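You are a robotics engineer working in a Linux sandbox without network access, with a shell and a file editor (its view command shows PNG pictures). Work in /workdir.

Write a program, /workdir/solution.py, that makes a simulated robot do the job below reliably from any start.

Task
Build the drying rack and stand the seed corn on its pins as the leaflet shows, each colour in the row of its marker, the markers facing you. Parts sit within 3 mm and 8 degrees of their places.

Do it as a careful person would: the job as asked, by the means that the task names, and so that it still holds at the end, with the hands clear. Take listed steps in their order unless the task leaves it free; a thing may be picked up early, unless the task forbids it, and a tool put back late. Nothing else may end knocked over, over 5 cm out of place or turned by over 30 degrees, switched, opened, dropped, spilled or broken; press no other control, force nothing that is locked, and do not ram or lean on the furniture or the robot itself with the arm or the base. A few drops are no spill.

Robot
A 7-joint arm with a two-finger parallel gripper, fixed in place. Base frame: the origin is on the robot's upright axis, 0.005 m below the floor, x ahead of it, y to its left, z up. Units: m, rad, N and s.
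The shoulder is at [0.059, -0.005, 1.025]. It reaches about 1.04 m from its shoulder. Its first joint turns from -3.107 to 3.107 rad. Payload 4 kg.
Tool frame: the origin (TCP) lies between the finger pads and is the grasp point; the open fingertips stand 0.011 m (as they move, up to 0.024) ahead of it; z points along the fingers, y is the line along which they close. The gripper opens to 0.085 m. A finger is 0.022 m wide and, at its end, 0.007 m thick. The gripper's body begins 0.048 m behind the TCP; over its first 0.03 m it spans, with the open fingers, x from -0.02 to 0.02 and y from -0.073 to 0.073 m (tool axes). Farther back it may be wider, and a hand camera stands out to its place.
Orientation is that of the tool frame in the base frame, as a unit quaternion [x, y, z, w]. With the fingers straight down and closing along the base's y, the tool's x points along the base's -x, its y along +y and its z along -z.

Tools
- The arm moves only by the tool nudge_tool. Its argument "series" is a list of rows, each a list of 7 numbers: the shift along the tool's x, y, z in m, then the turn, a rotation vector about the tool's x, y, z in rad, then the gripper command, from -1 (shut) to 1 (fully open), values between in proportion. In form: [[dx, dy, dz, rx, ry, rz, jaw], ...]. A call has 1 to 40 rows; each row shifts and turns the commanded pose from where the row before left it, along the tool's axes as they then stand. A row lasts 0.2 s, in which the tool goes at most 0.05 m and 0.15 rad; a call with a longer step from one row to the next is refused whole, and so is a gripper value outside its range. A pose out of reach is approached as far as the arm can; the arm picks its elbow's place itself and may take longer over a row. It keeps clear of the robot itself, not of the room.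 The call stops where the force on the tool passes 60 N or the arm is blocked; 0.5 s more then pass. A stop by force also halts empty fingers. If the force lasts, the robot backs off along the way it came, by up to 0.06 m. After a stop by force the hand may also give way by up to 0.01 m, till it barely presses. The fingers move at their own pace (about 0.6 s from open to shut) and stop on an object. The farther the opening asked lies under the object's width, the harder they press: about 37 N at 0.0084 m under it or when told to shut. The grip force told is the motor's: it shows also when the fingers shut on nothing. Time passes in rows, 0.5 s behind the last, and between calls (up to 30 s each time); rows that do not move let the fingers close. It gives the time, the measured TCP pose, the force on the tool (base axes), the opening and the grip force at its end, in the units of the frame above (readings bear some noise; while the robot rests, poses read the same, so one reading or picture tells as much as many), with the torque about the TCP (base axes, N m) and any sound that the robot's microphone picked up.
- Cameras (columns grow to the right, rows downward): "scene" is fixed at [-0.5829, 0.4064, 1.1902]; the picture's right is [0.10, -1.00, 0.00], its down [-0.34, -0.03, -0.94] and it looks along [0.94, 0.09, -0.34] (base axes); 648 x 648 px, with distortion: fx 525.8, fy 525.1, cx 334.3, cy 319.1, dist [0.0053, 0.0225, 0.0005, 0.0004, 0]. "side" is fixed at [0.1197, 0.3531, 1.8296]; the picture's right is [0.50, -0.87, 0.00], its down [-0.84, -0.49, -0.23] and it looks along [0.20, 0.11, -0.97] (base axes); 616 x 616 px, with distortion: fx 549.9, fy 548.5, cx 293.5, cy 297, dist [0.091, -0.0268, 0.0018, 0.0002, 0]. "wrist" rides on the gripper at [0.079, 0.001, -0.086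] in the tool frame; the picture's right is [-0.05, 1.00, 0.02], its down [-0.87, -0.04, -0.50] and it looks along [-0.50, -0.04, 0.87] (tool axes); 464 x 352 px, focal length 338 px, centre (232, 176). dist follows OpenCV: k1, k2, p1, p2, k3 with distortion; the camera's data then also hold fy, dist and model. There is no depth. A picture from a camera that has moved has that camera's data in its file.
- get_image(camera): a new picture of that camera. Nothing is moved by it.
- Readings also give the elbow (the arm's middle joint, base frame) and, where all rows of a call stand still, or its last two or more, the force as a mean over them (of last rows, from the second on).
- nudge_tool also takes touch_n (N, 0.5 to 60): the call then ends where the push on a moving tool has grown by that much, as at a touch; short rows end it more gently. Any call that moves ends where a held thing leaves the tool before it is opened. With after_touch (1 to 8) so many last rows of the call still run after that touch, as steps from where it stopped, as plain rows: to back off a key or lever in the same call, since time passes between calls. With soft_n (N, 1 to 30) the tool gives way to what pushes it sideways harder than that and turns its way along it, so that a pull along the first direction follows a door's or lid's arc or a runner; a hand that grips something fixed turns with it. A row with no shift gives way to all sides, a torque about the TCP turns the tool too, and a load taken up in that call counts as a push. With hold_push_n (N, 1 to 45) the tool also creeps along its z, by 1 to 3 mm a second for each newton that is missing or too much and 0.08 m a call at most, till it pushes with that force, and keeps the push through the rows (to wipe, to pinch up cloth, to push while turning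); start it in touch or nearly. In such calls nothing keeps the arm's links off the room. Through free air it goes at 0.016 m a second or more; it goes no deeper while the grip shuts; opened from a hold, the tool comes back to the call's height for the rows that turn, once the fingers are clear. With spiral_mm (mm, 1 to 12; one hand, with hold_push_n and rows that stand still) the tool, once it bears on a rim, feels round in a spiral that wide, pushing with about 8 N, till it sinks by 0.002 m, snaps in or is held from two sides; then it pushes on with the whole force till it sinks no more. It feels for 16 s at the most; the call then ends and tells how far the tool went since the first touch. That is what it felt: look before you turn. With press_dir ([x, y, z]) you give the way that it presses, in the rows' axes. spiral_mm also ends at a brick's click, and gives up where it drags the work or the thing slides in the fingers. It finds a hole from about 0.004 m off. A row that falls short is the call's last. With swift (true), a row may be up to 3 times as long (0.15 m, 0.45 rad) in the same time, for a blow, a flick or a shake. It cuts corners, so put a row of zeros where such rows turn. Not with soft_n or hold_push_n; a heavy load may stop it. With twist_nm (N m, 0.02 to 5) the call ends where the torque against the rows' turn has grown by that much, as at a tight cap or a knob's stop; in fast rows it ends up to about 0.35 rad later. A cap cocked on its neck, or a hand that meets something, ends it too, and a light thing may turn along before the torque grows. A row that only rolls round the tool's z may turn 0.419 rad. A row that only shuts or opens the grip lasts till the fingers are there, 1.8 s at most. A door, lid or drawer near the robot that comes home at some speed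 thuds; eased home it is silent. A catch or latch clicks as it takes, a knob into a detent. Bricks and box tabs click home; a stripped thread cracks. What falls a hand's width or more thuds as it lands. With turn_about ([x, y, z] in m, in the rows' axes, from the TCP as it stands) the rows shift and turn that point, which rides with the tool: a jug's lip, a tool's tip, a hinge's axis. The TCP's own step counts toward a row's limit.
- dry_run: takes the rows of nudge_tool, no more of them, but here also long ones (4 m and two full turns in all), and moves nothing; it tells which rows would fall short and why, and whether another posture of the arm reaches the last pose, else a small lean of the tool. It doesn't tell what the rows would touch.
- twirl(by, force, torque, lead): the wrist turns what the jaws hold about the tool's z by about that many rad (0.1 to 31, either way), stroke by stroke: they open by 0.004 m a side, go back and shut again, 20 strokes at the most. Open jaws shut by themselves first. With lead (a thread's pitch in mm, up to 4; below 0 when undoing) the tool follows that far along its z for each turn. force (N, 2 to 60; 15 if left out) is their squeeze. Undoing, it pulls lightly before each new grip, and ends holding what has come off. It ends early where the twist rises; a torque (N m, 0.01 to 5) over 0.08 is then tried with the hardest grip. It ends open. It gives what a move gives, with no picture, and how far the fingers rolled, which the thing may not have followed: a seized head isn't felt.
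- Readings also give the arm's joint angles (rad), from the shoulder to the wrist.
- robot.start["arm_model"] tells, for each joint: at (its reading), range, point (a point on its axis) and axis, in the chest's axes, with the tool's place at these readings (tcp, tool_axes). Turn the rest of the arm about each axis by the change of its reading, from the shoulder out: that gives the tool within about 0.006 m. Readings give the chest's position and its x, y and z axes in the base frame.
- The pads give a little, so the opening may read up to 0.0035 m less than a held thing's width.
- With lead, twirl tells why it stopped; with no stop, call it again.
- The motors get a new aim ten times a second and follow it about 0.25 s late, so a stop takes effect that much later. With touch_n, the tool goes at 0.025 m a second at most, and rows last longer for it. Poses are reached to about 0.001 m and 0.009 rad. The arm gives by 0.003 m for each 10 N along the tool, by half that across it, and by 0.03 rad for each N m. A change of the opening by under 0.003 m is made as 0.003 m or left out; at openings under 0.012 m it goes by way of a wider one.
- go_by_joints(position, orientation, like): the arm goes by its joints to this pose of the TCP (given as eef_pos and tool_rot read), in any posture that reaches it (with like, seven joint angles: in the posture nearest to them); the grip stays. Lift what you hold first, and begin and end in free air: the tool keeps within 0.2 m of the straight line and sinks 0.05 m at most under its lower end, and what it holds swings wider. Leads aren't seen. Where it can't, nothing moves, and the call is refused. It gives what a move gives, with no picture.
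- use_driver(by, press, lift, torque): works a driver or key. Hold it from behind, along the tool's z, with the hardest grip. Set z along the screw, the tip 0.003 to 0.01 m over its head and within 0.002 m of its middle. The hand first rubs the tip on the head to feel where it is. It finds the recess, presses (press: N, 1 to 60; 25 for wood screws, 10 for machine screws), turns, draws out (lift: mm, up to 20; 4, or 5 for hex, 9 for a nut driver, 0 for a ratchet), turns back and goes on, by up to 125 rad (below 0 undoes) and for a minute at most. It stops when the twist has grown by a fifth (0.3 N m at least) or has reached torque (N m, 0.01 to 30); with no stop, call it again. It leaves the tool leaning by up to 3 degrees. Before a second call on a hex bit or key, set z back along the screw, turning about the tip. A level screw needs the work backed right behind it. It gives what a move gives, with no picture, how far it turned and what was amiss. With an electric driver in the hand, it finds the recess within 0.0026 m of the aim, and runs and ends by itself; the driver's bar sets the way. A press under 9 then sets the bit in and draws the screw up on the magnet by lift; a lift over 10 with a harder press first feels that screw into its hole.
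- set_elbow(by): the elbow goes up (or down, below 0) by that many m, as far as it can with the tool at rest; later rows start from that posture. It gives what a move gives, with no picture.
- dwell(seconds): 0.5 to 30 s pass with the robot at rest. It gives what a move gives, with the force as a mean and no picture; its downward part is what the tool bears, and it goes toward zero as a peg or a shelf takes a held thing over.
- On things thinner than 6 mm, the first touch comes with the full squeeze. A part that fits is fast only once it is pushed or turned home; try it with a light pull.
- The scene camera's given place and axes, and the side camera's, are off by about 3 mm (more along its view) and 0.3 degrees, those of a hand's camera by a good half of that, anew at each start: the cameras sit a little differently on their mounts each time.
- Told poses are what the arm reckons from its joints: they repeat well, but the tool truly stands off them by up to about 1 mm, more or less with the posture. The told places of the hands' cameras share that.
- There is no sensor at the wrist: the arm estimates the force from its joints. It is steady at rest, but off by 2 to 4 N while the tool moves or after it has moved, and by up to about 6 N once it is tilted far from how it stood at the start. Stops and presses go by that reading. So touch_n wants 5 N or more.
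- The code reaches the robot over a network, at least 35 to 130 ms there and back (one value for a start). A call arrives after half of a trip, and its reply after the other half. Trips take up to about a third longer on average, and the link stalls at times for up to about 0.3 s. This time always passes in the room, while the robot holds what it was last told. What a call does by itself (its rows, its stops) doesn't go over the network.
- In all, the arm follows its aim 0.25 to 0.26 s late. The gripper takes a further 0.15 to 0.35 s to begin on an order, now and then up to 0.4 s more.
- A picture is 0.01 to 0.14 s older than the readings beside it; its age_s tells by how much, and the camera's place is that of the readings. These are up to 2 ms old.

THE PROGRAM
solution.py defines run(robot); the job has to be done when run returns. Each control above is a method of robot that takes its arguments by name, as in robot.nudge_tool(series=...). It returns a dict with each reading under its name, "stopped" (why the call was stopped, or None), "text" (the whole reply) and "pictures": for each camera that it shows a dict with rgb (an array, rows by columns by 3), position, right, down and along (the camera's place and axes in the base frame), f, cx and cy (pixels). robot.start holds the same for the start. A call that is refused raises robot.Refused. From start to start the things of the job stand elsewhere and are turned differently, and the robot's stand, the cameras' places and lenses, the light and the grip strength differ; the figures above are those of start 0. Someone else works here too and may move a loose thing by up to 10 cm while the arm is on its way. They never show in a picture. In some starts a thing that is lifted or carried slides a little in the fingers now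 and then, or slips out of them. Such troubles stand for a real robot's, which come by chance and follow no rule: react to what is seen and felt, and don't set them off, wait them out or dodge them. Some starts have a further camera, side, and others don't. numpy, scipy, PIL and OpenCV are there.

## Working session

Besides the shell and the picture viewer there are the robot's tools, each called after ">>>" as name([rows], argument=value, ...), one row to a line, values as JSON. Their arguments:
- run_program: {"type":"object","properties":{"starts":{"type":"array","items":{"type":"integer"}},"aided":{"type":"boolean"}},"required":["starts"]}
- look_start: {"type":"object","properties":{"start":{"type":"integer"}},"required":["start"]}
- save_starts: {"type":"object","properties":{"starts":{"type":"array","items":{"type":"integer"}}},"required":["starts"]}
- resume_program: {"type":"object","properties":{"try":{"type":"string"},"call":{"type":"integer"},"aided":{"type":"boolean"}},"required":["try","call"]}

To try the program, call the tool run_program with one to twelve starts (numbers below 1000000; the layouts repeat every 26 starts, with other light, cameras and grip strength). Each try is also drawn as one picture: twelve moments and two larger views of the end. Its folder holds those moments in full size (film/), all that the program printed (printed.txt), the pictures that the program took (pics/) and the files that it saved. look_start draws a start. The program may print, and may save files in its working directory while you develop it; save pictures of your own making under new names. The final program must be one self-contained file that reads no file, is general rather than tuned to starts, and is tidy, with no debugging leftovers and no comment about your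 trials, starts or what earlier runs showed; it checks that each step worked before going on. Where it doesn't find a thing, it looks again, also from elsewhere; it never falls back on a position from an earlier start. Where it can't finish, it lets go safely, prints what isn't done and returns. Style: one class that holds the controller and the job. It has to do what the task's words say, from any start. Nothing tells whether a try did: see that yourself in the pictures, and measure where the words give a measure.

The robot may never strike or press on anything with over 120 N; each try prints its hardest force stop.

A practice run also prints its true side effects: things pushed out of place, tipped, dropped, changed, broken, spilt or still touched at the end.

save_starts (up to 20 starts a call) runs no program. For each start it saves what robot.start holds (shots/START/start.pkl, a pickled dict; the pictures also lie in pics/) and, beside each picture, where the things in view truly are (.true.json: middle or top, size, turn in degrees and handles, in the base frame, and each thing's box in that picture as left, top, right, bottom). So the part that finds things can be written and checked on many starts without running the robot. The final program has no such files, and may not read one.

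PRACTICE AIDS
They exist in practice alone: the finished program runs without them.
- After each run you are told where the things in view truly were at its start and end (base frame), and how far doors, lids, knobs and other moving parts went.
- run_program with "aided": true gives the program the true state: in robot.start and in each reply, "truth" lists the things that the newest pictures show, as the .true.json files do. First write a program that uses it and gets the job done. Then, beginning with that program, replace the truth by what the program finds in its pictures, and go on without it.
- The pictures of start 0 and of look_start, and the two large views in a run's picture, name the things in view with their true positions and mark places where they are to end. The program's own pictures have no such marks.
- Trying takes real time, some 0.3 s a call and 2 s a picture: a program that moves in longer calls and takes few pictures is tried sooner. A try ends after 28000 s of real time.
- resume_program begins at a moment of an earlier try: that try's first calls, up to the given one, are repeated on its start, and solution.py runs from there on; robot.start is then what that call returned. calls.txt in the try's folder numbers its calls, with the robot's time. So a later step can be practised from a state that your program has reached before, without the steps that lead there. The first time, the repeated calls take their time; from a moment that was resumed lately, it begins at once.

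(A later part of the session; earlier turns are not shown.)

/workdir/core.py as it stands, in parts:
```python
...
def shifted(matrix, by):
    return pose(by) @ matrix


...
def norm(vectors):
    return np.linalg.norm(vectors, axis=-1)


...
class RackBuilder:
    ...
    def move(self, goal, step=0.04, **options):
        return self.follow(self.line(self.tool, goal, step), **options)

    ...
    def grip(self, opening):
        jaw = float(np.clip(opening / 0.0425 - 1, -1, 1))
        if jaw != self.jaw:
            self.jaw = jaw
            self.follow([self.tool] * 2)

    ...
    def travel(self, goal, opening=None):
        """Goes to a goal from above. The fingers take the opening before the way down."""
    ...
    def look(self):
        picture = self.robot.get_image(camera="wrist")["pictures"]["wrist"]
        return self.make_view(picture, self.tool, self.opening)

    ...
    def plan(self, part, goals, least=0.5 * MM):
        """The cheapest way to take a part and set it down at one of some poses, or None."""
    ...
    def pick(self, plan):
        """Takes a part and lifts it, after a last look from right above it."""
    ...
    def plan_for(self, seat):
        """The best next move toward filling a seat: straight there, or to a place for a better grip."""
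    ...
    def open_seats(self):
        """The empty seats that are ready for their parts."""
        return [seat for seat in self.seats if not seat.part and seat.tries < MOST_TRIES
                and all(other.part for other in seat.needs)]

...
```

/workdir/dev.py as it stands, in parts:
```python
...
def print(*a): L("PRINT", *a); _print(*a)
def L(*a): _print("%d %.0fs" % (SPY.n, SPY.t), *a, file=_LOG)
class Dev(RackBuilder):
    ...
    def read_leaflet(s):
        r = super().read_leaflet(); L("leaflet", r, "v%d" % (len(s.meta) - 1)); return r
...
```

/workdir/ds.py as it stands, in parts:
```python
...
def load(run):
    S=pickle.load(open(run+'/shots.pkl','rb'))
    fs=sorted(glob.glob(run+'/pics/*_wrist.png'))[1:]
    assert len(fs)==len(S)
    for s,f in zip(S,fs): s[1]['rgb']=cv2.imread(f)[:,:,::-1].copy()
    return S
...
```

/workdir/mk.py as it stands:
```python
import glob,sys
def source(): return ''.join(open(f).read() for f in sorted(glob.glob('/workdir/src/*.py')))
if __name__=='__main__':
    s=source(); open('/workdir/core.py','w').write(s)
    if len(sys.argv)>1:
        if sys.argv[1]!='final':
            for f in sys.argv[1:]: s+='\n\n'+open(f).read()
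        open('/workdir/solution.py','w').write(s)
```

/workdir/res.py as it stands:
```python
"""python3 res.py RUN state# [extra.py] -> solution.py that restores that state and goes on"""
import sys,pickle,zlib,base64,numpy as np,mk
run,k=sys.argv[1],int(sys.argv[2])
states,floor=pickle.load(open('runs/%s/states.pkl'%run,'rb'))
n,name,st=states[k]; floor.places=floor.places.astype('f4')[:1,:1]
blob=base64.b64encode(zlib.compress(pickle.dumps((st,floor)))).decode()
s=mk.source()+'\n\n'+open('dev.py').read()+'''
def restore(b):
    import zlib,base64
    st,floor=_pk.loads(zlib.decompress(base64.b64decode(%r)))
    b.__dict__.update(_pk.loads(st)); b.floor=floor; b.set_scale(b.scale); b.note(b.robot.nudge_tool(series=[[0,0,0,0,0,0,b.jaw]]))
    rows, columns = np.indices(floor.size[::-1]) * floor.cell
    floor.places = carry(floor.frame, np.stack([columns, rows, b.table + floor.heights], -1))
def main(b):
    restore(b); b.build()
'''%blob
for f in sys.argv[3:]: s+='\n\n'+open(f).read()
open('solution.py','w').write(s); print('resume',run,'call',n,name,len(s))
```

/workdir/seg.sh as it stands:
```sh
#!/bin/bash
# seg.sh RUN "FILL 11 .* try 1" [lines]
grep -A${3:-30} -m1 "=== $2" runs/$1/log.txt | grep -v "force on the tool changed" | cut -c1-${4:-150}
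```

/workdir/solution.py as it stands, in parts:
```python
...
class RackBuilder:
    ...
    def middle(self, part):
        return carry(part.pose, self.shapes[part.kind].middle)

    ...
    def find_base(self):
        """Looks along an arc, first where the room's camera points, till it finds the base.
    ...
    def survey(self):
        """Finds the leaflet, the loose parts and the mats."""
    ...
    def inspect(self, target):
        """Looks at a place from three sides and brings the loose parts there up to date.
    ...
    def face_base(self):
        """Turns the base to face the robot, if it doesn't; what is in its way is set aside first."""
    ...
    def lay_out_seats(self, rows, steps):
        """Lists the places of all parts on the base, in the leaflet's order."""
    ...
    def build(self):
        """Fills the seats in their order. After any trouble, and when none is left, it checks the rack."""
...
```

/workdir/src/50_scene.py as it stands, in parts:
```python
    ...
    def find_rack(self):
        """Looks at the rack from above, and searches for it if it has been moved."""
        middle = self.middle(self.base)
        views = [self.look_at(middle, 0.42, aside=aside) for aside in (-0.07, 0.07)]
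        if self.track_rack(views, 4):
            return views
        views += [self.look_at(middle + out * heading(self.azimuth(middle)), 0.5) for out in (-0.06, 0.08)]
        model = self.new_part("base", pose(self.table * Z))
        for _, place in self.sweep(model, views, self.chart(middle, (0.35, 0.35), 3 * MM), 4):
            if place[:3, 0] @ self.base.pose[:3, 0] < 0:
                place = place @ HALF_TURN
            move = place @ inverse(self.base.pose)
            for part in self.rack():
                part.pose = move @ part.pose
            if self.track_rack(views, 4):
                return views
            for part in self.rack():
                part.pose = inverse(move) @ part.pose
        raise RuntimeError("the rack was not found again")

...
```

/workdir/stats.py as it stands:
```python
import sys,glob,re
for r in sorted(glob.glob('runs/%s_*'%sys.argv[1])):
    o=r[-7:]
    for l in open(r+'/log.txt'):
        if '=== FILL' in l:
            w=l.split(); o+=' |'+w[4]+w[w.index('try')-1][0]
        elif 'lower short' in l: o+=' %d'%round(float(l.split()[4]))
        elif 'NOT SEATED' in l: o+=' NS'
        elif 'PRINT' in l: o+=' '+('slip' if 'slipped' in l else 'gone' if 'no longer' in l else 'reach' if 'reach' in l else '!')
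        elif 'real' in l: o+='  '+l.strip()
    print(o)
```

```bash
cd /workdir && export OMP_NUM_THREADS=1 && sed -i 's/for _, place in self.sweep(model, views, self.chart(middle, (0.35/for place in self.sweep(model, views, self.chart(middle, (0.35/' src/50_scene.py && grep -n "sweep(" src/*.py && python3 mk.py && python3 stats.py 012
cat > t_spin.py <<'E'
import pickle,sys,glob,numpy as np
np.set_printoptions(precision=1,suppress=True,linewidth=200)
for r in sorted(glob.glob('runs/%s*'%sys.argv[1])):
    meta,snaps=pickle.load(open(r+'/rec.pkl','rb'))
    last={}
    for i,(p,tool,op,truth,n) in enumerate(meta):
        for t in truth or []:
            if 'marker' in t['name'] and t['centre'][2]>0.79 and t['tilt']<5:
                c=np.array(t['centre'])
                if np.linalg.norm(c-tool[:3,3])<.04 and op<.05: last.pop(t['name'],None); continue
                l=last.get(t['name'])
                if l and np.linalg.norm(c-l[1])<.01:
                    d=(t['yaw']-l[0]+90)%180-90
                    if abs(d)>1.5: print(r[-11:],t['name'][:6],'v%d->v%d'%(l[2],i),'call %d->%d'%(l[3],n),'dyaw %.1f'%d,'dc',(c-l[1])*1e3,'tool-rel',(l[4]-c)*1e3,'op %.0f'%(l[5]*1e3))
                last[t['name']]=(t['yaw'],c,i,n,tool[:3,3],op)
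E
python3 t_spin.py 011; python3 t_spin.py 012
```

```text
src/40_find.py:36:    def sweep(self, part, views, chart, count):
src/40_find.py:135:            places = (self.new_part(kind, place, colour) for place in self.sweep(model, views, chart, 40))
src/50_scene.py:16:                       for place in self.sweep(self.new_part("base", pose(height * Z)), views, chart, 1)]
src/50_scene.py:139:        for place in self.sweep(model, views, self.chart(middle, (0.35, 0.35), 3 * MM), 4):
start26 2 |0s 0 NS |0s NS 0 |1s 0 NS |1s NS 0 |2r 1 |3r 1 |4r 0 |5m 1 |6m 3 |7m 0 |8e 1 |9e 0 |10e 2 |11e 0 |12e 1 |13e 2 |14e 1 |15e 14 5 |16e 1 !  777 1221s real 1344 cpu 84
start28 |0s 7 7 3 |1s 4 4 -1 |2r slip |2r 4 1 |3r 5 2 |4r 1 |5m 1 |6m 0 |7m 1 |8e 0 |9e 2 |10e 16 |10e 1 |11e 2 |12e 1 |13e 1 |14e 2 |15e 2 |16e 1 !  748 1217s real 1339 cpu 90
start33 |0s 4 5 1 |1s 1 |2r 1 |3r 0 |4r 0 |5m 1 |5m 0 |5m 1 |6m 1 |7m 0 |8e 0 |9e 0 |10e 0 |11e -1 |12e 1 |13e 1 |14e 1 |15e 0 3 29 8 |16e 8 NS NS NS NS |7m NS 24 2 |14e |15e |16e !  803 1298s real 1500 cpu 95
start35 0 gone !  118 219s real 351 cpu 45
start36 |0s 0 |1s 0 |2r 0 |3r 0 |4r 0 |5m 0 |6m 0 |7m 1 |8e 0 |9e 0 |10e 17 -3 |11e -1 |12e 2 |13e 3 |14e 0 |15e -1 |16e 0 !  622 1055s real 1160 cpu 75
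start38 |0s 1 |1s 7 1 |2r 1 |3r 1 |4r 0 |5m 0 |6m 1 |7m 1 |8e 2 |9e 14 13 34 13 ! 12 |9e 1 |10e 1 |11e 1 |12e 1 |13e 1 |14e 1 |15e 1 |16e 0 !  739 1137s real 1325 cpu 90
start39 |0s 0 |1s 6 8 8 -1 |2r 0 |3r 0 |4r 1 |5m 1 NS |5m NS 2 |6m 1 |7m 1 |8e 1 |9e 0 |10e 1 |11e 0 |12e -4 |13e 20 -1 |14e 0 |15e 1 |16e 0 NS NS |5m reach |5m reach |5m reach |5m reach |7m NS 0 !  872 1436s real 1547 cpu 113
start43 |0s 1 |1s 4 0 |2r 0 |3r 1 |4r 0 |5m 1 |6m 1 |7m 1 |8e 1 |9e -1 |10e -8 |11e 1 |12e 2 |13e 2 |14e 1 |15e 1 |16e 2 NS NS |6m NS 1 |7m reach |7m reach |7m reach |7m reach !  993 1487s real 1560 cpu 124
start48 |0s 0 |1s -1 |2r 0 |3r 2 NS |3r NS 0 |4r 0 |5m 0 |6m 1 |7m -1 |8e 1 |9e 0 |10e 1 |11e 0 |12e 0 |13e 0 |14e -1 |15e 0 |16e 0 NS NS |5m NS 2 |7m NS 0 !  694 1172s real 1283 cpu 81
start49 |0s 0 |1s 1 |2r 1 |3r 0 |4r 0 |5m 0 |6m 0 |7m 0 |8e 1 |9e 0 |10e 0 |11e 0 |12e 0 |13e 0 |14e 1 |15e 1 -2 NS |15e 1 |16e reach |16e reach |16e reach NS NS NS NS NS NS NS NS |5m reach |5m reach |5m reach |5m reach |5m ! |8e |9e |10e |11e |12e |13e |15e |16e reach |16e reach NS NS NS NS NS NS NS |8e NS |9e |10e |11e |12e |13e |15e |16e reach !  3572 4376s real 3882 cpu 379
start50 |0s 1 |1s -1 |2r 5 1 |3r -1 |4r 1 |5m 0 |6m 0 |7m 0 |8e 1 |9e 0 |10e 1 |11e 0 |12e -1 |13e 2 |14e 0 |15e 0 |16e 1 4 !  636 1009s real 1163 cpu 78
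start51 |0s 0 |1s 0 |2r 0 |3r 0 |4r 0 |5m 0 |6m 0 |7m -1 |8e -1 |9e 1 |10e 1 |11e -1 |12e 0 |13e 1 |14e 0 |15e 0 |16e 0 NS |5m NS 1 !  665 1109s real 1244 cpu 87
011_start41 yellow v123->v124 call 444->450 dyaw 3.0 dc [1. 0. 0.] tool-rel [89.9 89.3 77.6] op 30
011_start41 blue n v168->v169 call 609->613 dyaw 5.0 dc [0. 0. 0.] tool-rel [177.1 -54.4  71.6] op 30
011_start43 red na v106->v107 call 354->360 dyaw -52.0 dc [-1.  0.  0.] tool-rel [-19.8 -50.5   5.7] op 7
011_start43 yellow v148->v149 call 511->515 dyaw 5.0 dc [ 1. -1.  0.] tool-rel [ 53.3 -21.7  70.1] op 29
011_start43 blue n v193->v194 call 670->676 dyaw 14.0 dc [ 0. -1.  0.] tool-rel [108.8 -47.2  31.3] op 28
011_start43 red na v233->v234 call 800->807 dyaw 7.0 dc [0. 1. 0.] tool-rel [-13.4   2.8  66.7] op 5
011_start47 blue n v193->v194 call 692->696 dyaw 3.0 dc [0. 0. 0.] tool-rel [  64.3 -105.3   72. ] op 30
012_start26 blue n v206->v207 call 761->765 dyaw 2.0 dc [0. 0. 0.] tool-rel [166.  -78.5  71. ] op 30
012_start28 blue n v131->v132 call 454->460 dyaw 3.0 dc [ 0. -1.  0.] tool-rel [ 51.7 -30.9  32.1] op 29
012_start33 blue n v189->v190 call 685->687 dyaw 5.0 dc [1. 2. 1.] tool-rel [  75.  -105.5   29.6] op 31
012_start38 blue n v120->v121 call 423->428 dyaw 5.0 dc [ 0.  0. -1.] tool-rel [ 84.9 -91.5  74.2] op 28
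012_start39 blue n v84->v85 call 308->312 dyaw -64.0 dc [ 0. -1.  0.] tool-rel [-24.7 -46.5  45.2] op 8
012_start39 red na v109->v110 call 406->412 dyaw 7.0 dc [0. 0. 0.] tool-rel [156.7  37.1  78.8] op 28
012_start43 blue n v122->v123 call 410->414 dyaw 51.0 dc [0. 0. 0.] tool-rel [ 95.6  74.3 115.9] op 28
012_start43 yellow v165->v166 call 574->578 dyaw 6.0 dc [1. 0. 0.] tool-rel [161.7 -74.6  70.6] op 29
012_start48 blue n v83->v84 call 296->302 dyaw -7.0 dc [0. 0. 0.] tool-rel [-49.5 -26.6   5. ] op 7
012_start48 red na v133->v134 call 484->488 dyaw 21.0 dc [0. 0. 0.] tool-rel [105.5 -88.3  96. ] op 30
012_start51 red na v98->v99 call 344->350 dyaw 24.0 dc [-1.  0.  0.] tool-rel [ 38.9 -46.   31.4] op 29
```

```bash
cd /workdir && for x in "012_start43 404 416" "012_start48 478 490" "012_start39 302 313" "012_start51 342 352"; do set -- $x; echo == $1; sed -n "$2,$3p" runs/$1/calls.txt | cut -c1-170; awk -v a=$2 -v b=$3 '$1>=a-10 && $1<=b' runs/$1/log.txt | cut -c1-200; done
```

```text
== 012_start43
404 612.8 s nudge_tool
405 614.5 s nudge_tool
406 616.3 s nudge_tool
407 617.4 s nudge_tool
408 621.2 s nudge_tool
409 622.9 s nudge_tool
410 622.9 s get_image
411 623.9 s nudge_tool
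412 624.6 s nudge_tool
413 629.0 s nudge_tool
414 629.0 s get_image
415 630.5 s nudge_tool
416 632.0 s nudge_tool
398 601s   f#586 refit red ear v120 0.92 d [ 0.  -0.6  0.2] [ 0.9  0.4 -0. ] TRUE[-1.4  0.  -0.3] t0
398 601s   f#587 refit red ear v120 0.92 d [-0.5  0.  -0. ] [0. 0. 0.] TRUE[-1.7  0.5  0.1] t0
398 601s   f#588 refit red ear v118 0.91 d [-0.1  0.1 -0.6] [ 0.3  0.8 -0. ] 
398 601s   f#589 refit red ear v118 0.90 d [-0.5  0.2 -0. ] [ 0.  0. -0.] 
398 601s   f#590 refit red ear v118 0.94 d [-0.3  0.5  0.3] [0.  0.2 0. ] 
398 601s   f#591 refit red ear v118 0.94 d [ 0. -0.  0.] [ 0.  0. -0.] 
398 601s   f#592 refit yellow ear v120 0.94 d [ 0.2 -0.1 -0.8] [0.2 0.3 0. ] TRUE[-1.2 -0.3  0.1] t0
398 601s   f#593 refit yellow ear v120 0.94 d [-0.2  0.2 -0.1] [0. 0. 0.] TRUE[-1.1  0.   1.1] t0
398 601s   f#594 refit yellow ear v118 0.92 d [ 0.3  0.1 -0.6] [-0.   0.1  0. ] TRUE[-1.4  0.2 -0.2] t0
398 601s   f#595 refit yellow ear v118 0.92 d [-0.2 -0.2 -0.2] [ 0. -0. -0.] TRUE[-1.7  0.3  1. ] t0
398 601s   f#596 refit blue ear v120 0.94 d [ 0.7  0.6 -1.2] [-0.1  0.3  0. ] TRUE[-0.4  0.2 -1.4] t0
398 601s   f#597 refit blue ear v120 0.94 d [-0.3 -0.2 -0.1] [-0.  0. -0.] TRUE[-0.8  0.3  0.1] t0
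398 601s   f#598 refit blue ear v118 0.93 d [-0.3  0.2  0.5] [-0.3 -0.1 -0. ] TRUE[-1.2  0.7  1.6] t0
398 601s   f#599 refit blue ear v118 0.93 d [-0.  -0.1  0. ] [-0. -0. -0.] TRUE[-1.3  0.7  1.2] t0
398 601s   f#600 refit blue ear v119 0.89 d [-0.3  0.2  0.3] [-0.6  0.3 -0. ] TRUE[-0.9  0.5  1.6] t0
398 601s   f#601 refit blue ear v119 0.88 d [ 0.  0. -0.] [-0.  0. -0.] TRUE[-0.9  0.5  1.2] t0
398 601s pick s#27 red ear [460.8 386.7 756.4 | yaw -23.78 tilt 0.01] sure 0.83 cost 0.0 gap 10/11 lean 0/0 strain 0.0/0.0 [ 0.  0. 55.]
402 608s   f#602 refit red ear v121 0.91 d [ 0.3  0.3 -0.1] [-0.  0. -0.] 
407 617s   held w 28.4 27.1
410 623s   hold f#603 v122 0.62 0.75 0.74 foot [ 0.1 -0.1 -0.1] rot 0.1  -> 
413 629s   lower short 1.0 xy [-0.3  0.1] F [-0.3, -1.0, 2.0] 
414 629s   hold f#608 v123 0.68 0.74 0.74 foot [ 0.1 -0.   0.9] rot 0.2  -> 
== 012_start48
478 824.0 s nudge_tool
479 825.9 s nudge_tool
480 827.7 s nudge_tool
481 829.1 s nudge_tool
482 836.2 s nudge_tool
483 837.7 s nudge_tool
484 837.8 s get_image
485 838.8 s nudge_tool
486 839.7 s nudge_tool
487 844.5 s nudge_tool
488 844.6 s get_image
489 846.1 s nudge_tool
490 847.8 s nudge_tool
472 810s   f#643 refit red ear v129 0.90 d [-0.5  0.7  0.3] [-0.1 -0.4  0. ] TRUE[ 0.5 -0.1  0. ] t0
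472 810s   f#644 refit red ear v129 0.90 d [-0.1  0.  -0.1] [-0.  -0.1  0. ] TRUE[ 0.4 -0.1  0.1] t0
472 810s   f#645 refit red ear v130 0.91 d [-0.2 -0.2  1.1] [-0.5 -0.1 -0. ] TRUE[-0.  -0.4  1.1] t0
472 810s   f#646 refit red ear v130 0.91 d [-0.1  0.3  0.1] [-0. -0. -0.] TRUE[-0.1 -0.1  0.3] t0
472 810s   f#647 refit red ear v129 0.93 d [-0.5 -0.1 -1.4] [-0.3 -0.2  0. ] TRUE[ 0.2  0.  -1.3] t0
472 810s   f#648 refit red ear v129 0.92 d [ 0.4  0.1 -0.2] [-0. -0.  0.] TRUE[0.6 0.2 0. ] t0
472 810s   f#649 refit yellow ear v129 0.94 d [-0.1  0.4 -1. ] [ 0.3 -0.6  0. ] TRUE[ 0.5 -0.6 -1. ] t0
472 810s   f#650 refit yellow ear v129 0.93 d [-0.   0.  -0.2] [ 0.  -0.1  0. ] TRUE[ 0.5 -0.6  0. ] t0
472 810s pick s#36 yellow ear [683.5 8.5 750.1 | yaw -56.68 tilt 0.06] sure 0.88 cost 0.2 gap 30/9 lean 10/10 strain 0.0/0.0 [-2.  2. 56.]
476 819s   f#651 refit yellow ear v132 0.90 d [-0.1 -0.5  0. ] [ 0. -0.  0.] TRUE[1.  0.6 0. ] t0
481 829s   held w 30.4 27.9
484 838s   hold f#652 v133 0.78 0.80 0.81 foot [-0.2 -0.1  0.4] rot 0.2 TRUE[ 0.6 -0.2  0.1] t1 -> TRUE[ 0.5 -0.3  0.5] t1
487 844s   lower short 0.2 xy [-0.1 -0.6] F [0.7, 1.4, 0.2] 
488 844s   hold f#657 v134 0.66 0.76 0.74 foot [-0.  -0.1 -0.4] rot 0.1 TRUE[ 0.3 -0.1  0. ] t1 -> TRUE[ 0.3 -0.1 -0.4] t1
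== 012_start39
302 508.9 s nudge_tool
303 510.5 s nudge_tool
304 512.3 s nudge_tool
305 513.5 s nudge_tool
306 517.6 s nudge_tool
307 518.6 s nudge_tool
308 518.7 s get_image
309 519.7 s nudge_tool
310 520.5 s nudge_tool
311 524.9 s nudge_tool
312 525.0 s get_image
313 526.5 s nudge_tool
296 500s   f#537 refit red ear v82 0.91 d [ 0.  -0.2  0.7] [-0.2  0.9 -0. ] TRUE[-0.3 -0.   2.2] t0
296 500s   f#538 refit red ear v82 0.91 d [-0.1 -0.1 -0. ] [0. 0. 0.] TRUE[-0.4 -0.1  1.7] t0
296 500s   f#539 refit red ear v80 0.84 d [ 0.1 -0.2 -1. ] [-0.2 -0.5 -0. ] TRUE[ 0.2 -0.  -0.4] t0
296 500s   f#540 refit red ear v81 0.84 d [ 0.4  0.  -0.1] [-0. -0. -0.] TRUE[ 0.6 -0.   0.7] t0
296 500s   f#541 refit blue ear v81 0.90 d [-0.  -0.5  0.7] [0.2 0.1 0. ] 
296 500s   f#542 refit blue ear v81 0.90 d [-0. -0. -0.] [ 0. -0.  0.] 
296 500s   f#543 refit red marker v80 0.87 d [-0.4  0.3 -0.8] [0.2 0.1 0.4] TRUE[-0.6  0.3 -0.3] t0
296 500s   f#544 refit red marker v80 0.88 d [ 0.2 -0.3 -0.3] [0.  0.  0.1] TRUE[-0.4 -0.   0.6] t0
296 500s   f#545 refit yellow marker v80 0.89 d [-0.1  0.1  0.1] [0.5 0.3 0. ] TRUE[0.6 0.5 0.9] t0
296 500s   f#546 refit yellow marker v80 0.88 d [ 0.  -0.2 -0. ] [ 0.   0.  -0.1] TRUE[0.6 0.3 0.9] t0
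296 500s pick s#24 yellow marker [564.6 66.4 749.3 | yaw 16.77 tilt 0.03] sure 0.87 cost 0.0 gap 14/10 lean 0/0 strain 0.0/0.0 [ 0.  0. 51.]
300 506s   f#547 refit yellow marker v83 0.85 d [ 0.4 -0.2  0.2] [ 0.   0.  -0.1] TRUE[ 0.9 -0.1  1.1] t0
305 514s   held w 7.7 36.1
308 519s   hold f#548 v84 0.84 0.82 0.81 foot [-0.3 -0.  -0.1] rot 0.4 TRUE[ 0.6 -0.3  0.4] t0 -> TRUE[ 0.5 -0.4  0.3] t0
311 525s   lower short 0.7 xy [-0.3  0.6] F [0.0, 1.2, -0.1] 
312 525s   hold f#553 v85 0.88 0.88 0.89 foot [-0.3 -0.1  0.5] rot 0.2 TRUE[ 0.4  0.2 -0.6] t0 -> TRUE[ 0.2  0.1 -0.1] t0
== 012_start51
342 586.5 s nudge_tool
343 591.2 s nudge_tool
344 591.3 s get_image
345 592.8 s nudge_tool
346 594.3 s nudge_tool
347 595.7 s nudge_tool
348 600.9 s nudge_tool
349 602.5 s nudge_tool
350 602.6 s get_image
351 604.4 s nudge_tool
352 604.5 s get_image
332 567s   f#651 refit red ear v96 0.89 d [0.1 0.1 0. ] [-0. -0. -0.] 
337 577s   held w 28.8 42.2
340 585s   hold f#652 v97 0.58 0.57 0.58 foot [-0.1  0.  -1. ] rot 0.2  -> 
343 591s   lower short -0.7 xy [-0.6 -0.3] F [-1.8, -0.2, -1.4] 
344 591s   hold f#657 v98 0.44 0.53 0.50 foot [0. 0. 0.] rot 0.0  -> 
352 604s   f#661 refit red ear v99 0.85 d [ 0.3  0.8 -1.2] [ 0.3 -0.4  0. ] 
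352 604s   seat red ear ok [-0.1 1.6 -0.9 | yaw -149.64 tilt 0.50] f#661 v100 0.85
352 604s === FILL 9 red ear try 1 s#29
```

```bash
cd /workdir && export OMP_NUM_THREADS=1 && cat > x_spin.py <<'E'
def yaws(b):
    b.look(); return {t['name'][:3]: t['yaw'] for t in SPY.truth if 'marker' in t['name']}
def main(b):
    restore(b)
    seat = b.open_seats()[0]; plan = b.plan_for(seat); b.pick(plan)
    goal = plan.goal; T = goal @ b.hold
    b.travel(shifted(T, .04 * Z)); L(yaws(b))
    b.move(shifted(T, .008 * Z), .002, touch_n=8)
    last = yaws(b)
    def chk(tag):
        nonlocal last
        y = yaws(b); d = {k: (y[k] - last[k] + 90) % 180 - 90 for k in y if k in last}; last = y
        return "%s:%s" % (tag, ",".join("%d" % v for v in d.values()))
    for rep in range(14):
        o = []
        b.move(shifted(T, -.012 * Z), .002, touch_n=8); o.append(chk("A %.1f" % ((b.tool - T)[2, 3] * 1e3)))
        b.move(shifted(T, .004 * Z), .004); o.append(chk("up"))
        b.move(shifted(T, -.006 * Z), .0005, touch_n=5); o.append(chk("B %.1f" % ((b.tool - T)[2, 3] * 1e3)))
        b.move(shifted(T, .002 * Z), .004); w = b.opening
        b.grip(w + .012); o.append(chk("drop"))
        b.move(T); b.grip(0); b.move(shifted(T, .008 * Z), .004); o.append(chk("regrip"))
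        L("X", *o)
E
python3 res.py 012_start43 27 x_spin.py
```

```text
resume 012_start43 call 398 pick 154192
```

>>> resume_program(try="012_start43", call=398, aided=true)

```text
start 43: the program ran to its end; ended at 857 s after 198 calls; force stops 0; side effects: none; picture: runs/013_start43/film.png
truly, at the start (base frame, m): drying rack base middle [0.274, 0.485, 0.756], turned -123.0 degrees; stepped side middle [-0.092, 0.674, 0.796], turned 158.0 degrees; stepped side middle [-0.056, 0.659, 0.796], turned 158.0 degrees; pin rail middle [-0.017, 0.643, 0.774], turned -112.0 degrees; blue name marker middle [0.396, 0.271, 0.779], turned -49.0 degrees; blue corn ear middle [0.588, 0.49, 0.792], turned 125.0 degrees; blue corn ear middle [0.464, 0.333, 0.799], turned 151.0 degrees; blue corn ear middle [0.408, 0.347, 0.799], turned -89.0 degrees; pin rail middle [0.021, 0.635, 0.774], turned -112.0 degrees; yellow name marker middle [0.547, 0.162, 0.772], turned 161.0 degrees; yellow corn ear middle [0.513, 0.435, 0.799], turned 35.0 degrees; yellow corn ear middle [0.42, 0.19, 0.792], turned -45.0 degrees; yellow corn ear middle [0.527, 0.306, 0.799], turned 59.0 degrees; pin rail middle [0.056, 0.613, 0.774], turned -112.0 degrees; red name marker middle [0.447, 0.239, 0.779], turned -100.0 degrees; red corn ear middle [0.66, 0.434, 0.792], turned 170.0 degrees
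truly, at the end (base frame, m): drying rack base middle [0.255, 0.499, 0.756], turned -102.0 degrees; stepped side middle [0.15, 0.54, 0.764], turned -12.0 degrees; stepped side middle [0.385, 0.441, 0.789], turned -23.0 degrees; pin rail middle [0.269, 0.492, 0.802], turned 157.0 degrees; blue name marker middle [0.162, 0.476, 0.807], turned 174.0 degrees; blue corn ear middle [0.588, 0.49, 0.792], turned 125.0 degrees; blue corn ear middle [0.459, 0.33, 0.799], turned 150.0 degrees; blue corn ear middle [0.403, 0.344, 0.799], turned -90.0 degrees; pin rail middle [0.289, 0.542, 0.815], turned 156.0 degrees; yellow name marker middle [0.187, 0.53, 0.815], turned 155.0 degrees; yellow corn ear middle [0.509, 0.432, 0.799], turned 35.0 degrees; yellow corn ear middle [0.42, 0.19, 0.792], turned -45.0 degrees; yellow corn ear middle [0.523, 0.302, 0.799], turned 58.0 degrees; pin rail middle [0.245, 0.441, 0.79], turned 157.0 degrees; red name marker middle [0.205, 0.58, 0.822], turned 160.0 degrees; red corn ear middle [0.66, 0.434, 0.792], turned 170.0 degrees
```

```bash
cd /workdir && cut -c1-220 runs/013_start43/log.txt | head -60
```

```text
2 619s pick s#0 red ear [460.8 386.7 756.4 | yaw -23.78 tilt 0.01] sure 0.83 cost 0.0 gap 10/11 lean 0/0 strain 0.0/0.0 [ 0.  0. 55.]
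6 625s   f#0 refit red ear v1 0.87 d [-3.8 -2.7  0.2] [-0. -0. -0.] 
11 634s   held w 28.4 26.8
14 638s {'blu': 174.0, 'yel': 156.0, 'red': 159.0}
29 657s X A -12.0:0,0,0 up:0,0,1 B -6.2:0,0,0 drop:0,-1,0 regrip:0,0,0
42 674s X A -11.8:0,0,0 up:0,0,0 B -7.1:0,0,0 drop:0,0,0 regrip:0,0,0
55 689s X A -11.9:0,0,0 up:0,0,0 B -6.3:0,0,0 drop:0,0,0 regrip:0,0,0
68 703s X A -11.3:0,0,0 up:0,0,0 B -5.8:0,0,0 drop:0,0,0 regrip:0,0,0
81 719s X A -12.2:0,0,0 up:0,0,0 B -7.1:0,0,0 drop:0,0,0 regrip:0,0,0
94 734s X A -11.9:0,0,0 up:0,0,0 B -6.7:0,0,0 drop:0,0,0 regrip:0,0,0
107 749s X A -12.0:0,0,0 up:0,0,0 B -6.8:0,0,0 drop:0,0,0 regrip:0,0,0
120 764s X A -12.7:0,0,0 up:0,0,0 B -6.2:0,0,0 drop:0,0,0 regrip:0,0,0
133 780s X A -11.5:0,0,0 up:0,0,0 B -7.6:0,0,0 drop:0,0,0 regrip:0,0,0
146 795s X A -11.4:0,0,0 up:0,0,0 B -7.0:0,0,0 drop:0,0,0 regrip:0,0,0
159 810s X A -12.8:0,0,0 up:0,0,0 B -6.4:0,0,0 drop:0,0,0 regrip:0,0,0
172 825s X A -12.3:0,0,0 up:0,0,0 B -7.5:0,0,0 drop:0,0,0 regrip:0,0,0
185 841s X A -12.7:0,0,0 up:0,0,0 B -6.8:0,0,0 drop:0,0,0 regrip:0,0,0
198 857s X A -13.5:0,0,0 up:0,0,0 B -7.2:0,0,0 drop:0,0,0 regrip:0,0,0
198 857s real 215 cpu 3
```

View /workdir/runs/013_start43/film.png

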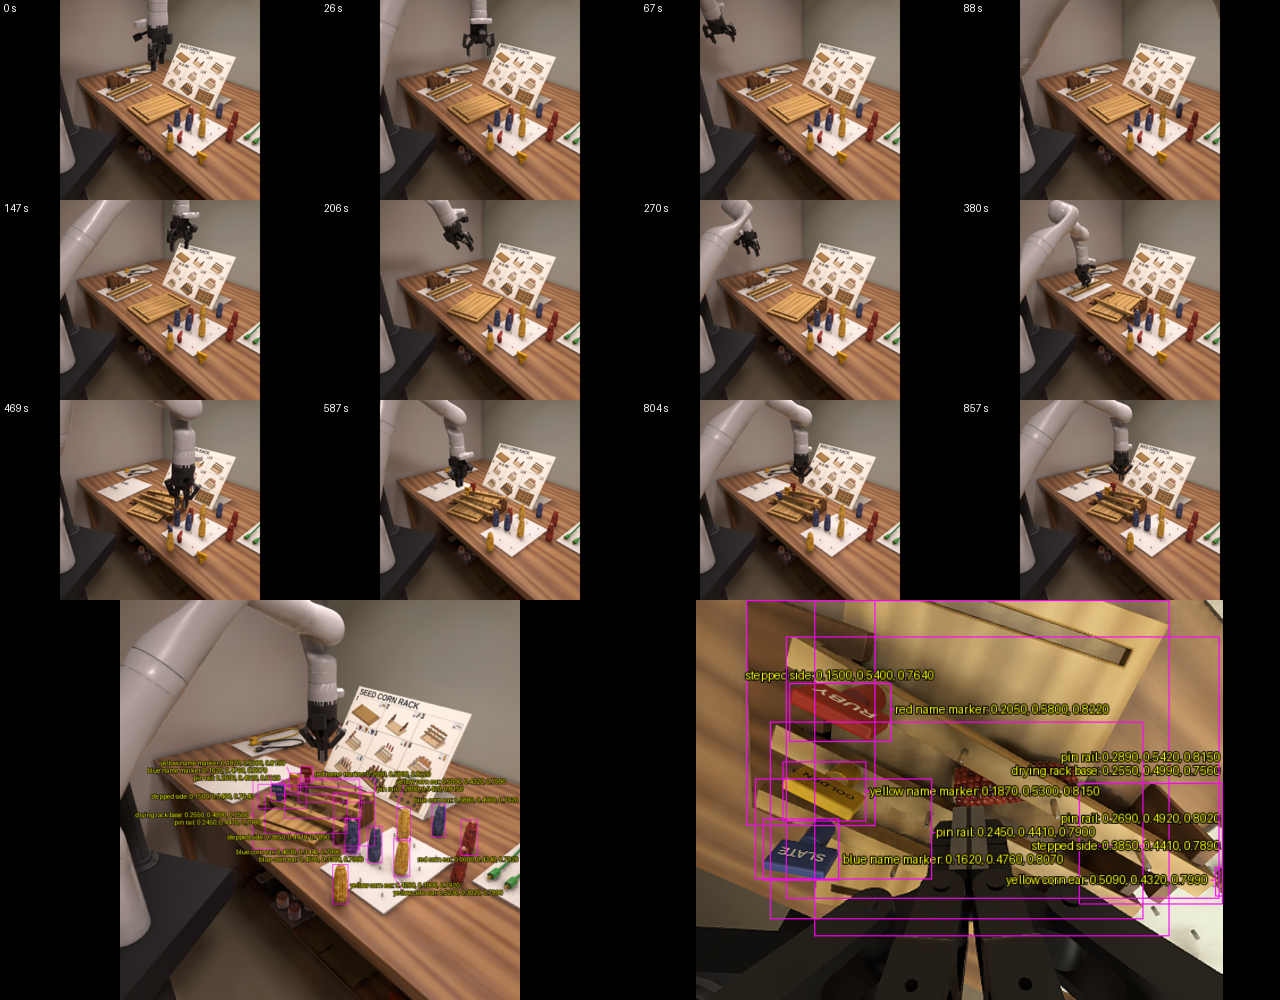

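```bash
cd /workdir && export OMP_NUM_THREADS=1 && python3 - <<'E'
s=open('x_spin.py').read()
s=s.replace("    restore(b)\n","""    b.find_base(); b.survey(); b.lay_out_seats(*b.read_leaflet()); b.face_base()
    allseats = b.seats; b.seats = allseats[:8]; b.build(); b.seats = allseats
    b.inspect(b.middle(b.plan_for(b.open_seats()[0]).part))
""").replace("range(14)","range(20)")
open('x_spin.py','w').write(s)
E
python3 mk.py dev.py x_spin.py; wc -l solution.py
```

```text
1727 solution.py
```

>>> run_program(starts=[43,48,51,39], aided=true)

```text
start 43: the program ran to its end; ended at 868 s after 676 calls; force stops 0; side effects: seed red1 is still touched; picture: runs/014_start43/film.png
truly, at the start (base frame, m): drying rack base middle [0.274, 0.485, 0.756], turned -123.0 degrees; stepped side middle [-0.092, 0.674, 0.796], turned 158.0 degrees; stepped side middle [-0.056, 0.659, 0.796], turned 158.0 degrees; pin rail middle [-0.017, 0.643, 0.774], turned -112.0 degrees; blue name marker middle [0.396, 0.271, 0.779], turned -49.0 degrees; blue corn ear middle [0.588, 0.49, 0.792], turned 125.0 degrees; blue corn ear middle [0.464, 0.333, 0.799], turned 151.0 degrees; blue corn ear middle [0.408, 0.347, 0.799], turned -89.0 degrees; pin rail middle [0.021, 0.635, 0.774], turned -112.0 degrees; yellow name marker middle [0.547, 0.162, 0.772], turned 161.0 degrees; yellow corn ear middle [0.513, 0.435, 0.799], turned 35.0 degrees; yellow corn ear middle [0.42, 0.19, 0.792], turned -45.0 degrees; yellow corn ear middle [0.527, 0.306, 0.799], turned 59.0 degrees; pin rail middle [0.056, 0.613, 0.774], turned -112.0 degrees; red name marker middle [0.447, 0.239, 0.779], turned -100.0 degrees; red corn ear middle [0.66, 0.434, 0.792], turned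 170.0 degrees
truly, at the end (base frame, m): drying rack base middle [0.272, 0.49, 0.756], turned -21.0 degrees; stepped side middle [0.156, 0.536, 0.796], turned -21.0 degrees; stepped side middle [0.389, 0.445, 0.796], turned -21.0 degrees; pin rail middle [0.272, 0.49, 0.82], turned 159.0 degrees; blue name marker middle [0.169, 0.473, 0.82], turned -85.0 degrees; blue corn ear middle [0.588, 0.49, 0.792], turned 125.0 degrees; blue corn ear middle [0.464, 0.333, 0.799], turned 151.0 degrees; blue corn ear middle [0.408, 0.347, 0.799], turned -89.0 degrees; pin rail middle [0.292, 0.54, 0.842], turned 159.0 degrees; yellow name marker middle [0.189, 0.522, 0.842], turned 159.0 degrees; yellow corn ear middle [0.513, 0.435, 0.799], turned 35.0 degrees; yellow corn ear middle [0.42, 0.19, 0.792], turned -45.0 degrees; yellow corn ear middle [0.527, 0.306, 0.799], turned 59.0 degrees; pin rail middle [0.253, 0.44, 0.798], turned 159.0 degrees; red name marker middle [0.21, 0.572, 0.864], turned 159.0 degrees; red corn ear middle [0.66, 0.434, 0.792], turned 170.0 degrees

start 48: the program ran to its end; ended at 842 s after 593 calls; force stops 0; side effects: seed blue2 is still touched; picture: runs/014_start48/film.png
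truly, at the start (base frame, m): drying rack base middle [0.496, 0.287, 0.751], turned -63.0 degrees; stepped side middle [0.306, 0.634, 0.792], turned 129.0 degrees; stepped side middle [0.332, 0.602, 0.792], turned 129.0 degrees; pin rail middle [0.363, 0.563, 0.769], turned -143.0 degrees; red name marker middle [0.536, -0.041, 0.767], turned 17.0 degrees; red corn ear middle [0.79, 0.026, 0.796], turned 32.0 degrees; red corn ear middle [0.65, 0.149, 0.796], turned -2.0 degrees; red corn ear middle [0.591, -0.04, 0.796], turned -17.0 degrees; pin rail middle [0.398, 0.535, 0.769], turned -140.0 degrees; yellow name marker middle [0.565, -0.104, 0.767], turned -51.0 degrees; yellow corn ear middle [0.673, 0.278, 0.788], turned 152.0 degrees; yellow corn ear middle [0.677, 0.091, 0.796], turned 125.0 degrees; yellow corn ear middle [0.683, 0.009, 0.796], turned 74.0 degrees; pin rail middle [0.419, 0.505, 0.769], turned -142.0 degrees; blue name marker middle [0.584, 0.102, 0.774], turned -148.0 degrees; blue corn ear middle [0.767, 0.093, 0.796], turned -132.0 degrees
truly, at the end (base frame, m): drying rack base middle [0.498, 0.289, 0.751], turned -64.0 degrees; stepped side middle [0.441, 0.407, 0.792], turned -64.0 degrees; stepped side middle [0.556, 0.171, 0.792], turned -64.0 degrees; pin rail middle [0.448, 0.265, 0.794], turned 116.0 degrees; red name marker middle [0.407, 0.349, 0.817], turned -50.0 degrees; red corn ear middle [0.79, 0.026, 0.796], turned 32.0 degrees; red corn ear middle [0.65, 0.149, 0.796], turned -2.0 degrees; red corn ear middle [0.591, -0.04, 0.796], turned -17.0 degrees; pin rail middle [0.549, 0.314, 0.841], turned 116.0 degrees; yellow name marker middle [0.458, 0.373, 0.84], turned -64.0 degrees; yellow corn ear middle [0.673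, 0.278, 0.788], turned 152.0 degrees; yellow corn ear middle [0.677, 0.091, 0.796], turned 125.0 degrees; yellow corn ear middle [0.683, 0.009, 0.796], turned 74.0 degrees; pin rail middle [0.498, 0.29, 0.818], turned 116.0 degrees; blue name marker middle [0.509, 0.398, 0.864], turned 127.0 degrees; blue corn ear middle [0.767, 0.093, 0.796], turned -132.0 degrees

start 51: the program ran to its end; ended at 897 s after 641 calls; force stops 0; side effects: seed red2 is still touched; picture: runs/014_start51/film.png
truly, at the start (base frame, m): drying rack base middle [0.364, 0.352, 0.751], turned -49.0 degrees; stepped side middle [0.134, 0.681, 0.792], turned 144.0 degrees; stepped side middle [0.167, 0.657, 0.792], turned 144.0 degrees; pin rail middle [0.208, 0.632, 0.769], turned -125.0 degrees; blue name marker middle [0.366, 0.122, 0.767], turned -167.0 degrees; blue corn ear middle [0.614, 0.193, 0.795], turned 73.0 degrees; blue corn ear middle [0.725, 0.175, 0.788], turned -104.0 degrees; blue corn ear middle [0.485, 0.142, 0.795], turned -139.0 degrees; pin rail middle [0.239, 0.618, 0.769], turned -126.0 degrees; yellow name marker middle [0.669, 0.113, 0.774], turned 1.0 degrees; yellow corn ear middle [0.568, 0.232, 0.795], turned -158.0 degrees; yellow corn ear middle [0.447, 0.004, 0.788], turned -88.0 degrees; yellow corn ear middle [0.608, 0.081, 0.795], turned -56.0 degrees; pin rail middle [0.266, 0.584, 0.769], turned -126.0 degrees; red name marker middle [0.493, -0.06, 0.767], turned -4.0 degrees; red corn ear middle [0.411, 0.058, 0.788], turned -121.0 degrees
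truly, at the end (base frame, m): drying rack base middle [0.365, 0.353, 0.751], turned -49.0 degrees; stepped side middle [0.449, 0.257, 0.792], turned -49.0 degrees; stepped side middle [0.281, 0.449, 0.792], turned -49.0 degrees; pin rail middle [0.365, 0.353, 0.816], turned 131.0 degrees; blue name marker middle [0.264, 0.385, 0.816], turned 57.0 degrees; blue corn ear middle [0.614, 0.193, 0.795], turned 73.0 degrees; blue corn ear middle [0.725, 0.175, 0.788], turned -104.0 degrees; blue corn ear middle [0.485, 0.142, 0.795], turned -139.0 degrees; pin rail middle [0.407, 0.389, 0.839], turned 131.0 degrees; yellow name marker middle [0.305, 0.422, 0.838], turned -21.0 degrees; yellow corn ear middle [0.568, 0.232, 0.795], turned -158.0 degrees; yellow corn ear middle [0.447, 0.004, 0.788], turned -88.0 degrees; yellow corn ear middle [0.608, 0.081, 0.795], turned -56.0 degrees; pin rail middle [0.324, 0.317, 0.794], turned 131.0 degrees; red name marker middle [0.347, 0.456, 0.861], turned -38.0 degrees; red corn ear middle [0.411, 0.058, 0.788], turned -121.0 degrees

start 39: the program ran to its end; ended at 903 s after 640 calls; force stops 0; side effects: seed blue1 is still touched; picture: runs/014_start39/film.png
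truly, at the start (base frame, m): drying rack base middle [0.353, 0.396, 0.757], turned -28.0 degrees; stepped side middle [0.045, 0.62, 0.797], turned 154.0 degrees; stepped side middle [0.081, 0.603, 0.797], turned 154.0 degrees; pin rail middle [0.113, 0.584, 0.775], turned -116.0 degrees; red name marker middle [0.582, 0.166, 0.78], turned 50.0 degrees; red corn ear middle [0.69, 0.201, 0.8], turned -36.0 degrees; red corn ear middle [0.48, 0.205, 0.8], turned -155.0 degrees; red corn ear middle [0.505, 0.114, 0.793], turned -136.0 degrees; pin rail middle [0.151, 0.562, 0.775], turned -117.0 degrees; yellow name marker middle [0.564, 0.066, 0.772], turned 17.0 degrees; yellow corn ear middle [0.587, 0.373, 0.793], turned 160.0 degrees; yellow corn ear middle [0.76, 0.31, 0.793], turned -112.0 degrees; yellow corn ear middle [0.735, 0.12, 0.763], turned -166.0 degrees; pin rail middle [0.194, 0.557, 0.775], turned -119.0 degrees; blue name marker middle [0.426, 0.183, 0.772], turned 69.0 degrees; blue corn ear middle [0.677, 0.268, 0.8], turned 126.0 degrees
truly, at the end (base frame, m): drying rack base middle [0.352, 0.394, 0.757], turned -29.0 degrees; stepped side middle [0.463, 0.334, 0.797], turned -29.0 degrees; stepped side middle [0.241, 0.456, 0.797], turned -29.0 degrees; pin rail middle [0.326, 0.347, 0.799], turned 151.0 degrees; red name marker middle [0.247, 0.39, 0.821], turned -28.0 degrees; red corn ear middle [0.69, 0.201, 0.8], turned -36.0 degrees; red corn ear middle [0.48, 0.205, 0.8], turned -155.0 degrees; red corn ear middle [0.505, 0.114, 0.793], turned -136.0 degrees; pin rail middle [0.378, 0.443, 0.844], turned 151.0 degrees; yellow name marker middle [0.274, 0.438, 0.844], turned -29.0 degrees; yellow corn ear middle [0.587, 0.373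, 0.793], turned 160.0 degrees; yellow corn ear middle [0.76, 0.31, 0.793], turned -112.0 degrees; yellow corn ear middle [0.735, 0.12, 0.763], turned -166.0 degrees; pin rail middle [0.352, 0.395, 0.821], turned 151.0 degrees; blue name marker middle [0.298, 0.486, 0.866], turned -27.0 degrees; blue corn ear middle [0.677, 0.268, 0.8], turned 126.0 degrees
```

```bash
cd /workdir && for r in 43 48 51 39; do echo $r; grep " X " runs/014_start$r/log.txt | cut -d' ' -f4- | sed 's/0,0,0/-/g' | awk '{s=$0; gsub(/[AB] -?[0-9.]+:-/,"",s); gsub(/(up|drop|regrip):-( |$)/,"",s); printf "%s;", s} END {print ""}' | tr -s ' '; done
```

```text
43
 ; ;64,0,0 ; ; ; ; ; ; ; regrip:1,0,0; ; ; ; ; ; ; ; ;1,0,0 ; ;
48
A 0.4:0,0,12 up:14,0,0 ; regrip:0,0,-1; up:0,0,1 regrip:0,0,-1; ; ; ; ; ; ; ; ; ; ; ; ; ; ; ; ; ;
51
A 0.5:0,0,11 up:-74,0,0 ; up:0,28,0 ; ; ; ; ; ; ; ; ; ; ; ; ; ; ; ; ; ; ;
39
 B 0.7:0,0,2 ; ; ; ; regrip:0,-1,0; ; ; ; ; ; ; ; ; ; ; ; ; ; ; ;
```

```bash
cd /workdir && ./seg.sh 012_start49 "FILL 15 .* try 1" 60 190 | grep -v "refit .* 0.[89]. d" | head -50
```

```text
600 951s === FILL 15 blue ear try 1 s#40
608 962s pick s#41 blue ear [636.6 354.4 740.5 | yaw -19.15 tilt 0.03] sure 0.76 cost 0.4 gap 40/6 lean 10/10 strain 0.0/0.0 [-0. -2. 56.]
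617 979s   held w 29.3 38.8
620 984s   hold f#706 v171 0.50 0.66 0.78 foot [-16.2  -0.   -0.3] rot 11.2 TRUE[1.3 0.  0.3] t1 -> TRUE[-6.2  0.8 -0.9] t1
623 991s   lower short 1.1 xy [-0.1  0.7] F [-1.1, 5.8, 2.8] 
624 991s   hold f#711 v172 0.64 0.75 0.86 foot [13.  -0.8 -1.1] rot 11.3 TRUE[-5.7  0.8 -3.1] t11 -> TRUE[-1.7  0.6 -5.1] t11
626 994s   hold f#714 v173 0.64 0.64 0.71 foot [-13.4  -0.3   3.8] rot 11.1 TRUE[-3.3  0.2 -4.1] t1 -> TRUE[-7.9  0.1 -1.3] t1
626 994s   f#717 track_rack base v173 0.57 d [-0.3  0.   0.2] [ 0.  -0.  -0.1] TRUE[-0.  -0.1  0.8] t0
626 994s   f#718 insert rail v173 0.48 d [0.7 0.3 0. ] [0. 0. 0.] TRUE[ 1.3 -1.1 -1.2] t11
629 1001s   lower short -1.5 xy [0.3 1. ] F [-0.6, 4.9, 2.4] 
630 1001s   hold f#719 v174 0.68 0.72 0.77 foot [ 0.4 -0.  -0.1] rot 0.3 TRUE[-7.2  0.8 -1.9] t11 -> TRUE[-7.1  0.8 -2. ] t11
638 1013s   f#723 refit blue ear v176 0.11 d [-0.6 -2.3  0.4] [-0.9  0.2  0. ] 
638 1013s   seat blue ear NOT SEATED [0.3 -1.9 0.8 | yaw 44.54 tilt 0.40] f#723 v176 0.11
638 1013s === FILL 15 blue ear try 2 s#42
645 1023s   f#724 refit blue ear v179 0.13 d [ 2.5  4.6 -0.5] [ 1.   0.2 -0. ] 
651 1033s   f#725 refit blue ear v181 0.55 d [ 5.1 -2.  -0.1] [-1.7  0.9  0. ] 
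651 1033s   f#726 refit blue ear v181 0.51 d [2.3 0.2 2.6] [-1.2  3.   0. ] TRUE[-14.5  -6.1 -20.5] t41
651 1033s   f#727 refit blue ear v181 0.49 d [ 5.3 -1.7  7.9] [-5.1  2.5 -0. ] TRUE[ -2.6   1.9 -15.2] t41
651 1033s   f#728 refit blue ear v181 0.59 d [1.2 5.5 9.1] [ -5.9  -5.  -13.1] 
651 1033s   f#729 refit blue ear v181 0.48 d [-2.1 -2.4  6.4] [ -2.2  -0.6 -15.3] 
651 1033s   f#730 refit blue ear v181 0.24 d [ 8.3 -5.4 -5.2] [-0.4 -0.9  3.6] 
651 1033s   f#731 refit blue ear v182 0.60 d [ 1.   3.5 12.3] [-1.9 -0.1 -3. ] 
651 1033s   f#732 refit blue ear v177 0.17 d [4.7 2.8 0.5] [-0.   0.9 -0. ] 
651 1033s   f#733 refit blue ear v177 0.14 d [1.5 4.  3. ] [-0.9  0.   0. ] 
651 1033s hunt s#43 ear blue 1 v177-182 [] MISSING
664 1054s    >> nudge_tool {} out of reach, approached as far as the arm can: row 4 (row 4: the arm would meet the robot's body; short by 0.036 m and 0.0 rad)
664 1054s UNWIND [ 2.77 -0.05  0.89  1.89  0.07  0.88 -0.02] travel
665 1056s REFUSED go_by_joints it found no way there; nothing moved
666 1057s    >> set_elbow {'by': 0.3} out of reach, approached as far as the arm can: row 1
667 1058s    >> nudge_tool {} out of reach, approached as far as the arm can: row 1 (row 1: the arm would meet the robot's body; short by 0.02 m and 0.105 rad)
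668 1059s    >> nudge_tool {} out of reach, approached as far as the arm can: row 3 (row 3: the arm would meet the robot's body; short by 0.036 m and 0.0 rad)
668 1059s UNWIND [ 2.77 -0.07  0.86  1.84  0.09  0.94 -0.04] travel
669 1060s REFUSED go_by_joints it found no way there; nothing moved
670 1061s    >> set_elbow {'by': 0.3} out of reach, approached as far as the arm can: row 1
671 1061s    >> nudge_tool {} out of reach, approached as far as the arm can: row 1 (row 1: the arm would meet the robot's body; short by 0.02 m and 0.105 rad)
673 1063s    >> nudge_tool {} out of reach, approached as far as the arm can: row 3 (row 3: the arm would meet the robot's body; short by 0.02 m and 0.035 rad)
673 1063s UNWIND [ 2.65 -0.05  0.77  1.83  0.06  0.93 -0.01] travel
674 1064s REFUSED go_by_joints it found no way there; nothing moved
675 1065s    >> set_elbow {'by': 0.3} out of reach, approached as far as the arm can: row 1
676 1065s    >> nudge_tool {} out of reach, approached as far as the arm can: row 1 (row 1: the arm would meet the robot's body; short by 0.019 m and 0.105 rad)
677 1067s    >> nudge_tool {} out of reach, approached as far as the arm can: row 3 (row 3: the arm would meet the robot's body; short by 0.022 m and 0.035 rad)
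677 1067s UNWIND [ 2.65 -0.05  0.77  1.83  0.06  0.94 -0.01] travel
678 1068s REFUSED go_by_joints it found no way there; nothing moved
679 1068s    >> set_elbow {'by': 0.3} out of reach, approached as far as the arm can: row 1
680 1069s    >> nudge_tool {} out of reach, approached as far as the arm can: row 1 (row 1: the arm would meet the robot's body; short by 0.019 m and 0.105 rad)
682 1071s    >> nudge_tool {} out of reach, approached as far as the arm can: row 4 (row 4: the arm would meet the robot's body; short by 0.012 m and 0.017 rad)
682 1071s UNWIND [ 2.59  0.    0.83  1.78 -0.01  0.95  0.05] travel
683 1072s REFUSED go_by_joints it found no way there; nothing moved
684 1073s    >> set_elbow {'by': 0.3} out of reach, approached as far as the arm can: row 1
685 1077s    >> nudge_tool {} the forearm leant on something, up to 77 N / hardest press of base, trunk or arm so far: 72 N / stops so far: 1 / stopped in row 3: the arm was blocked (forearm
```

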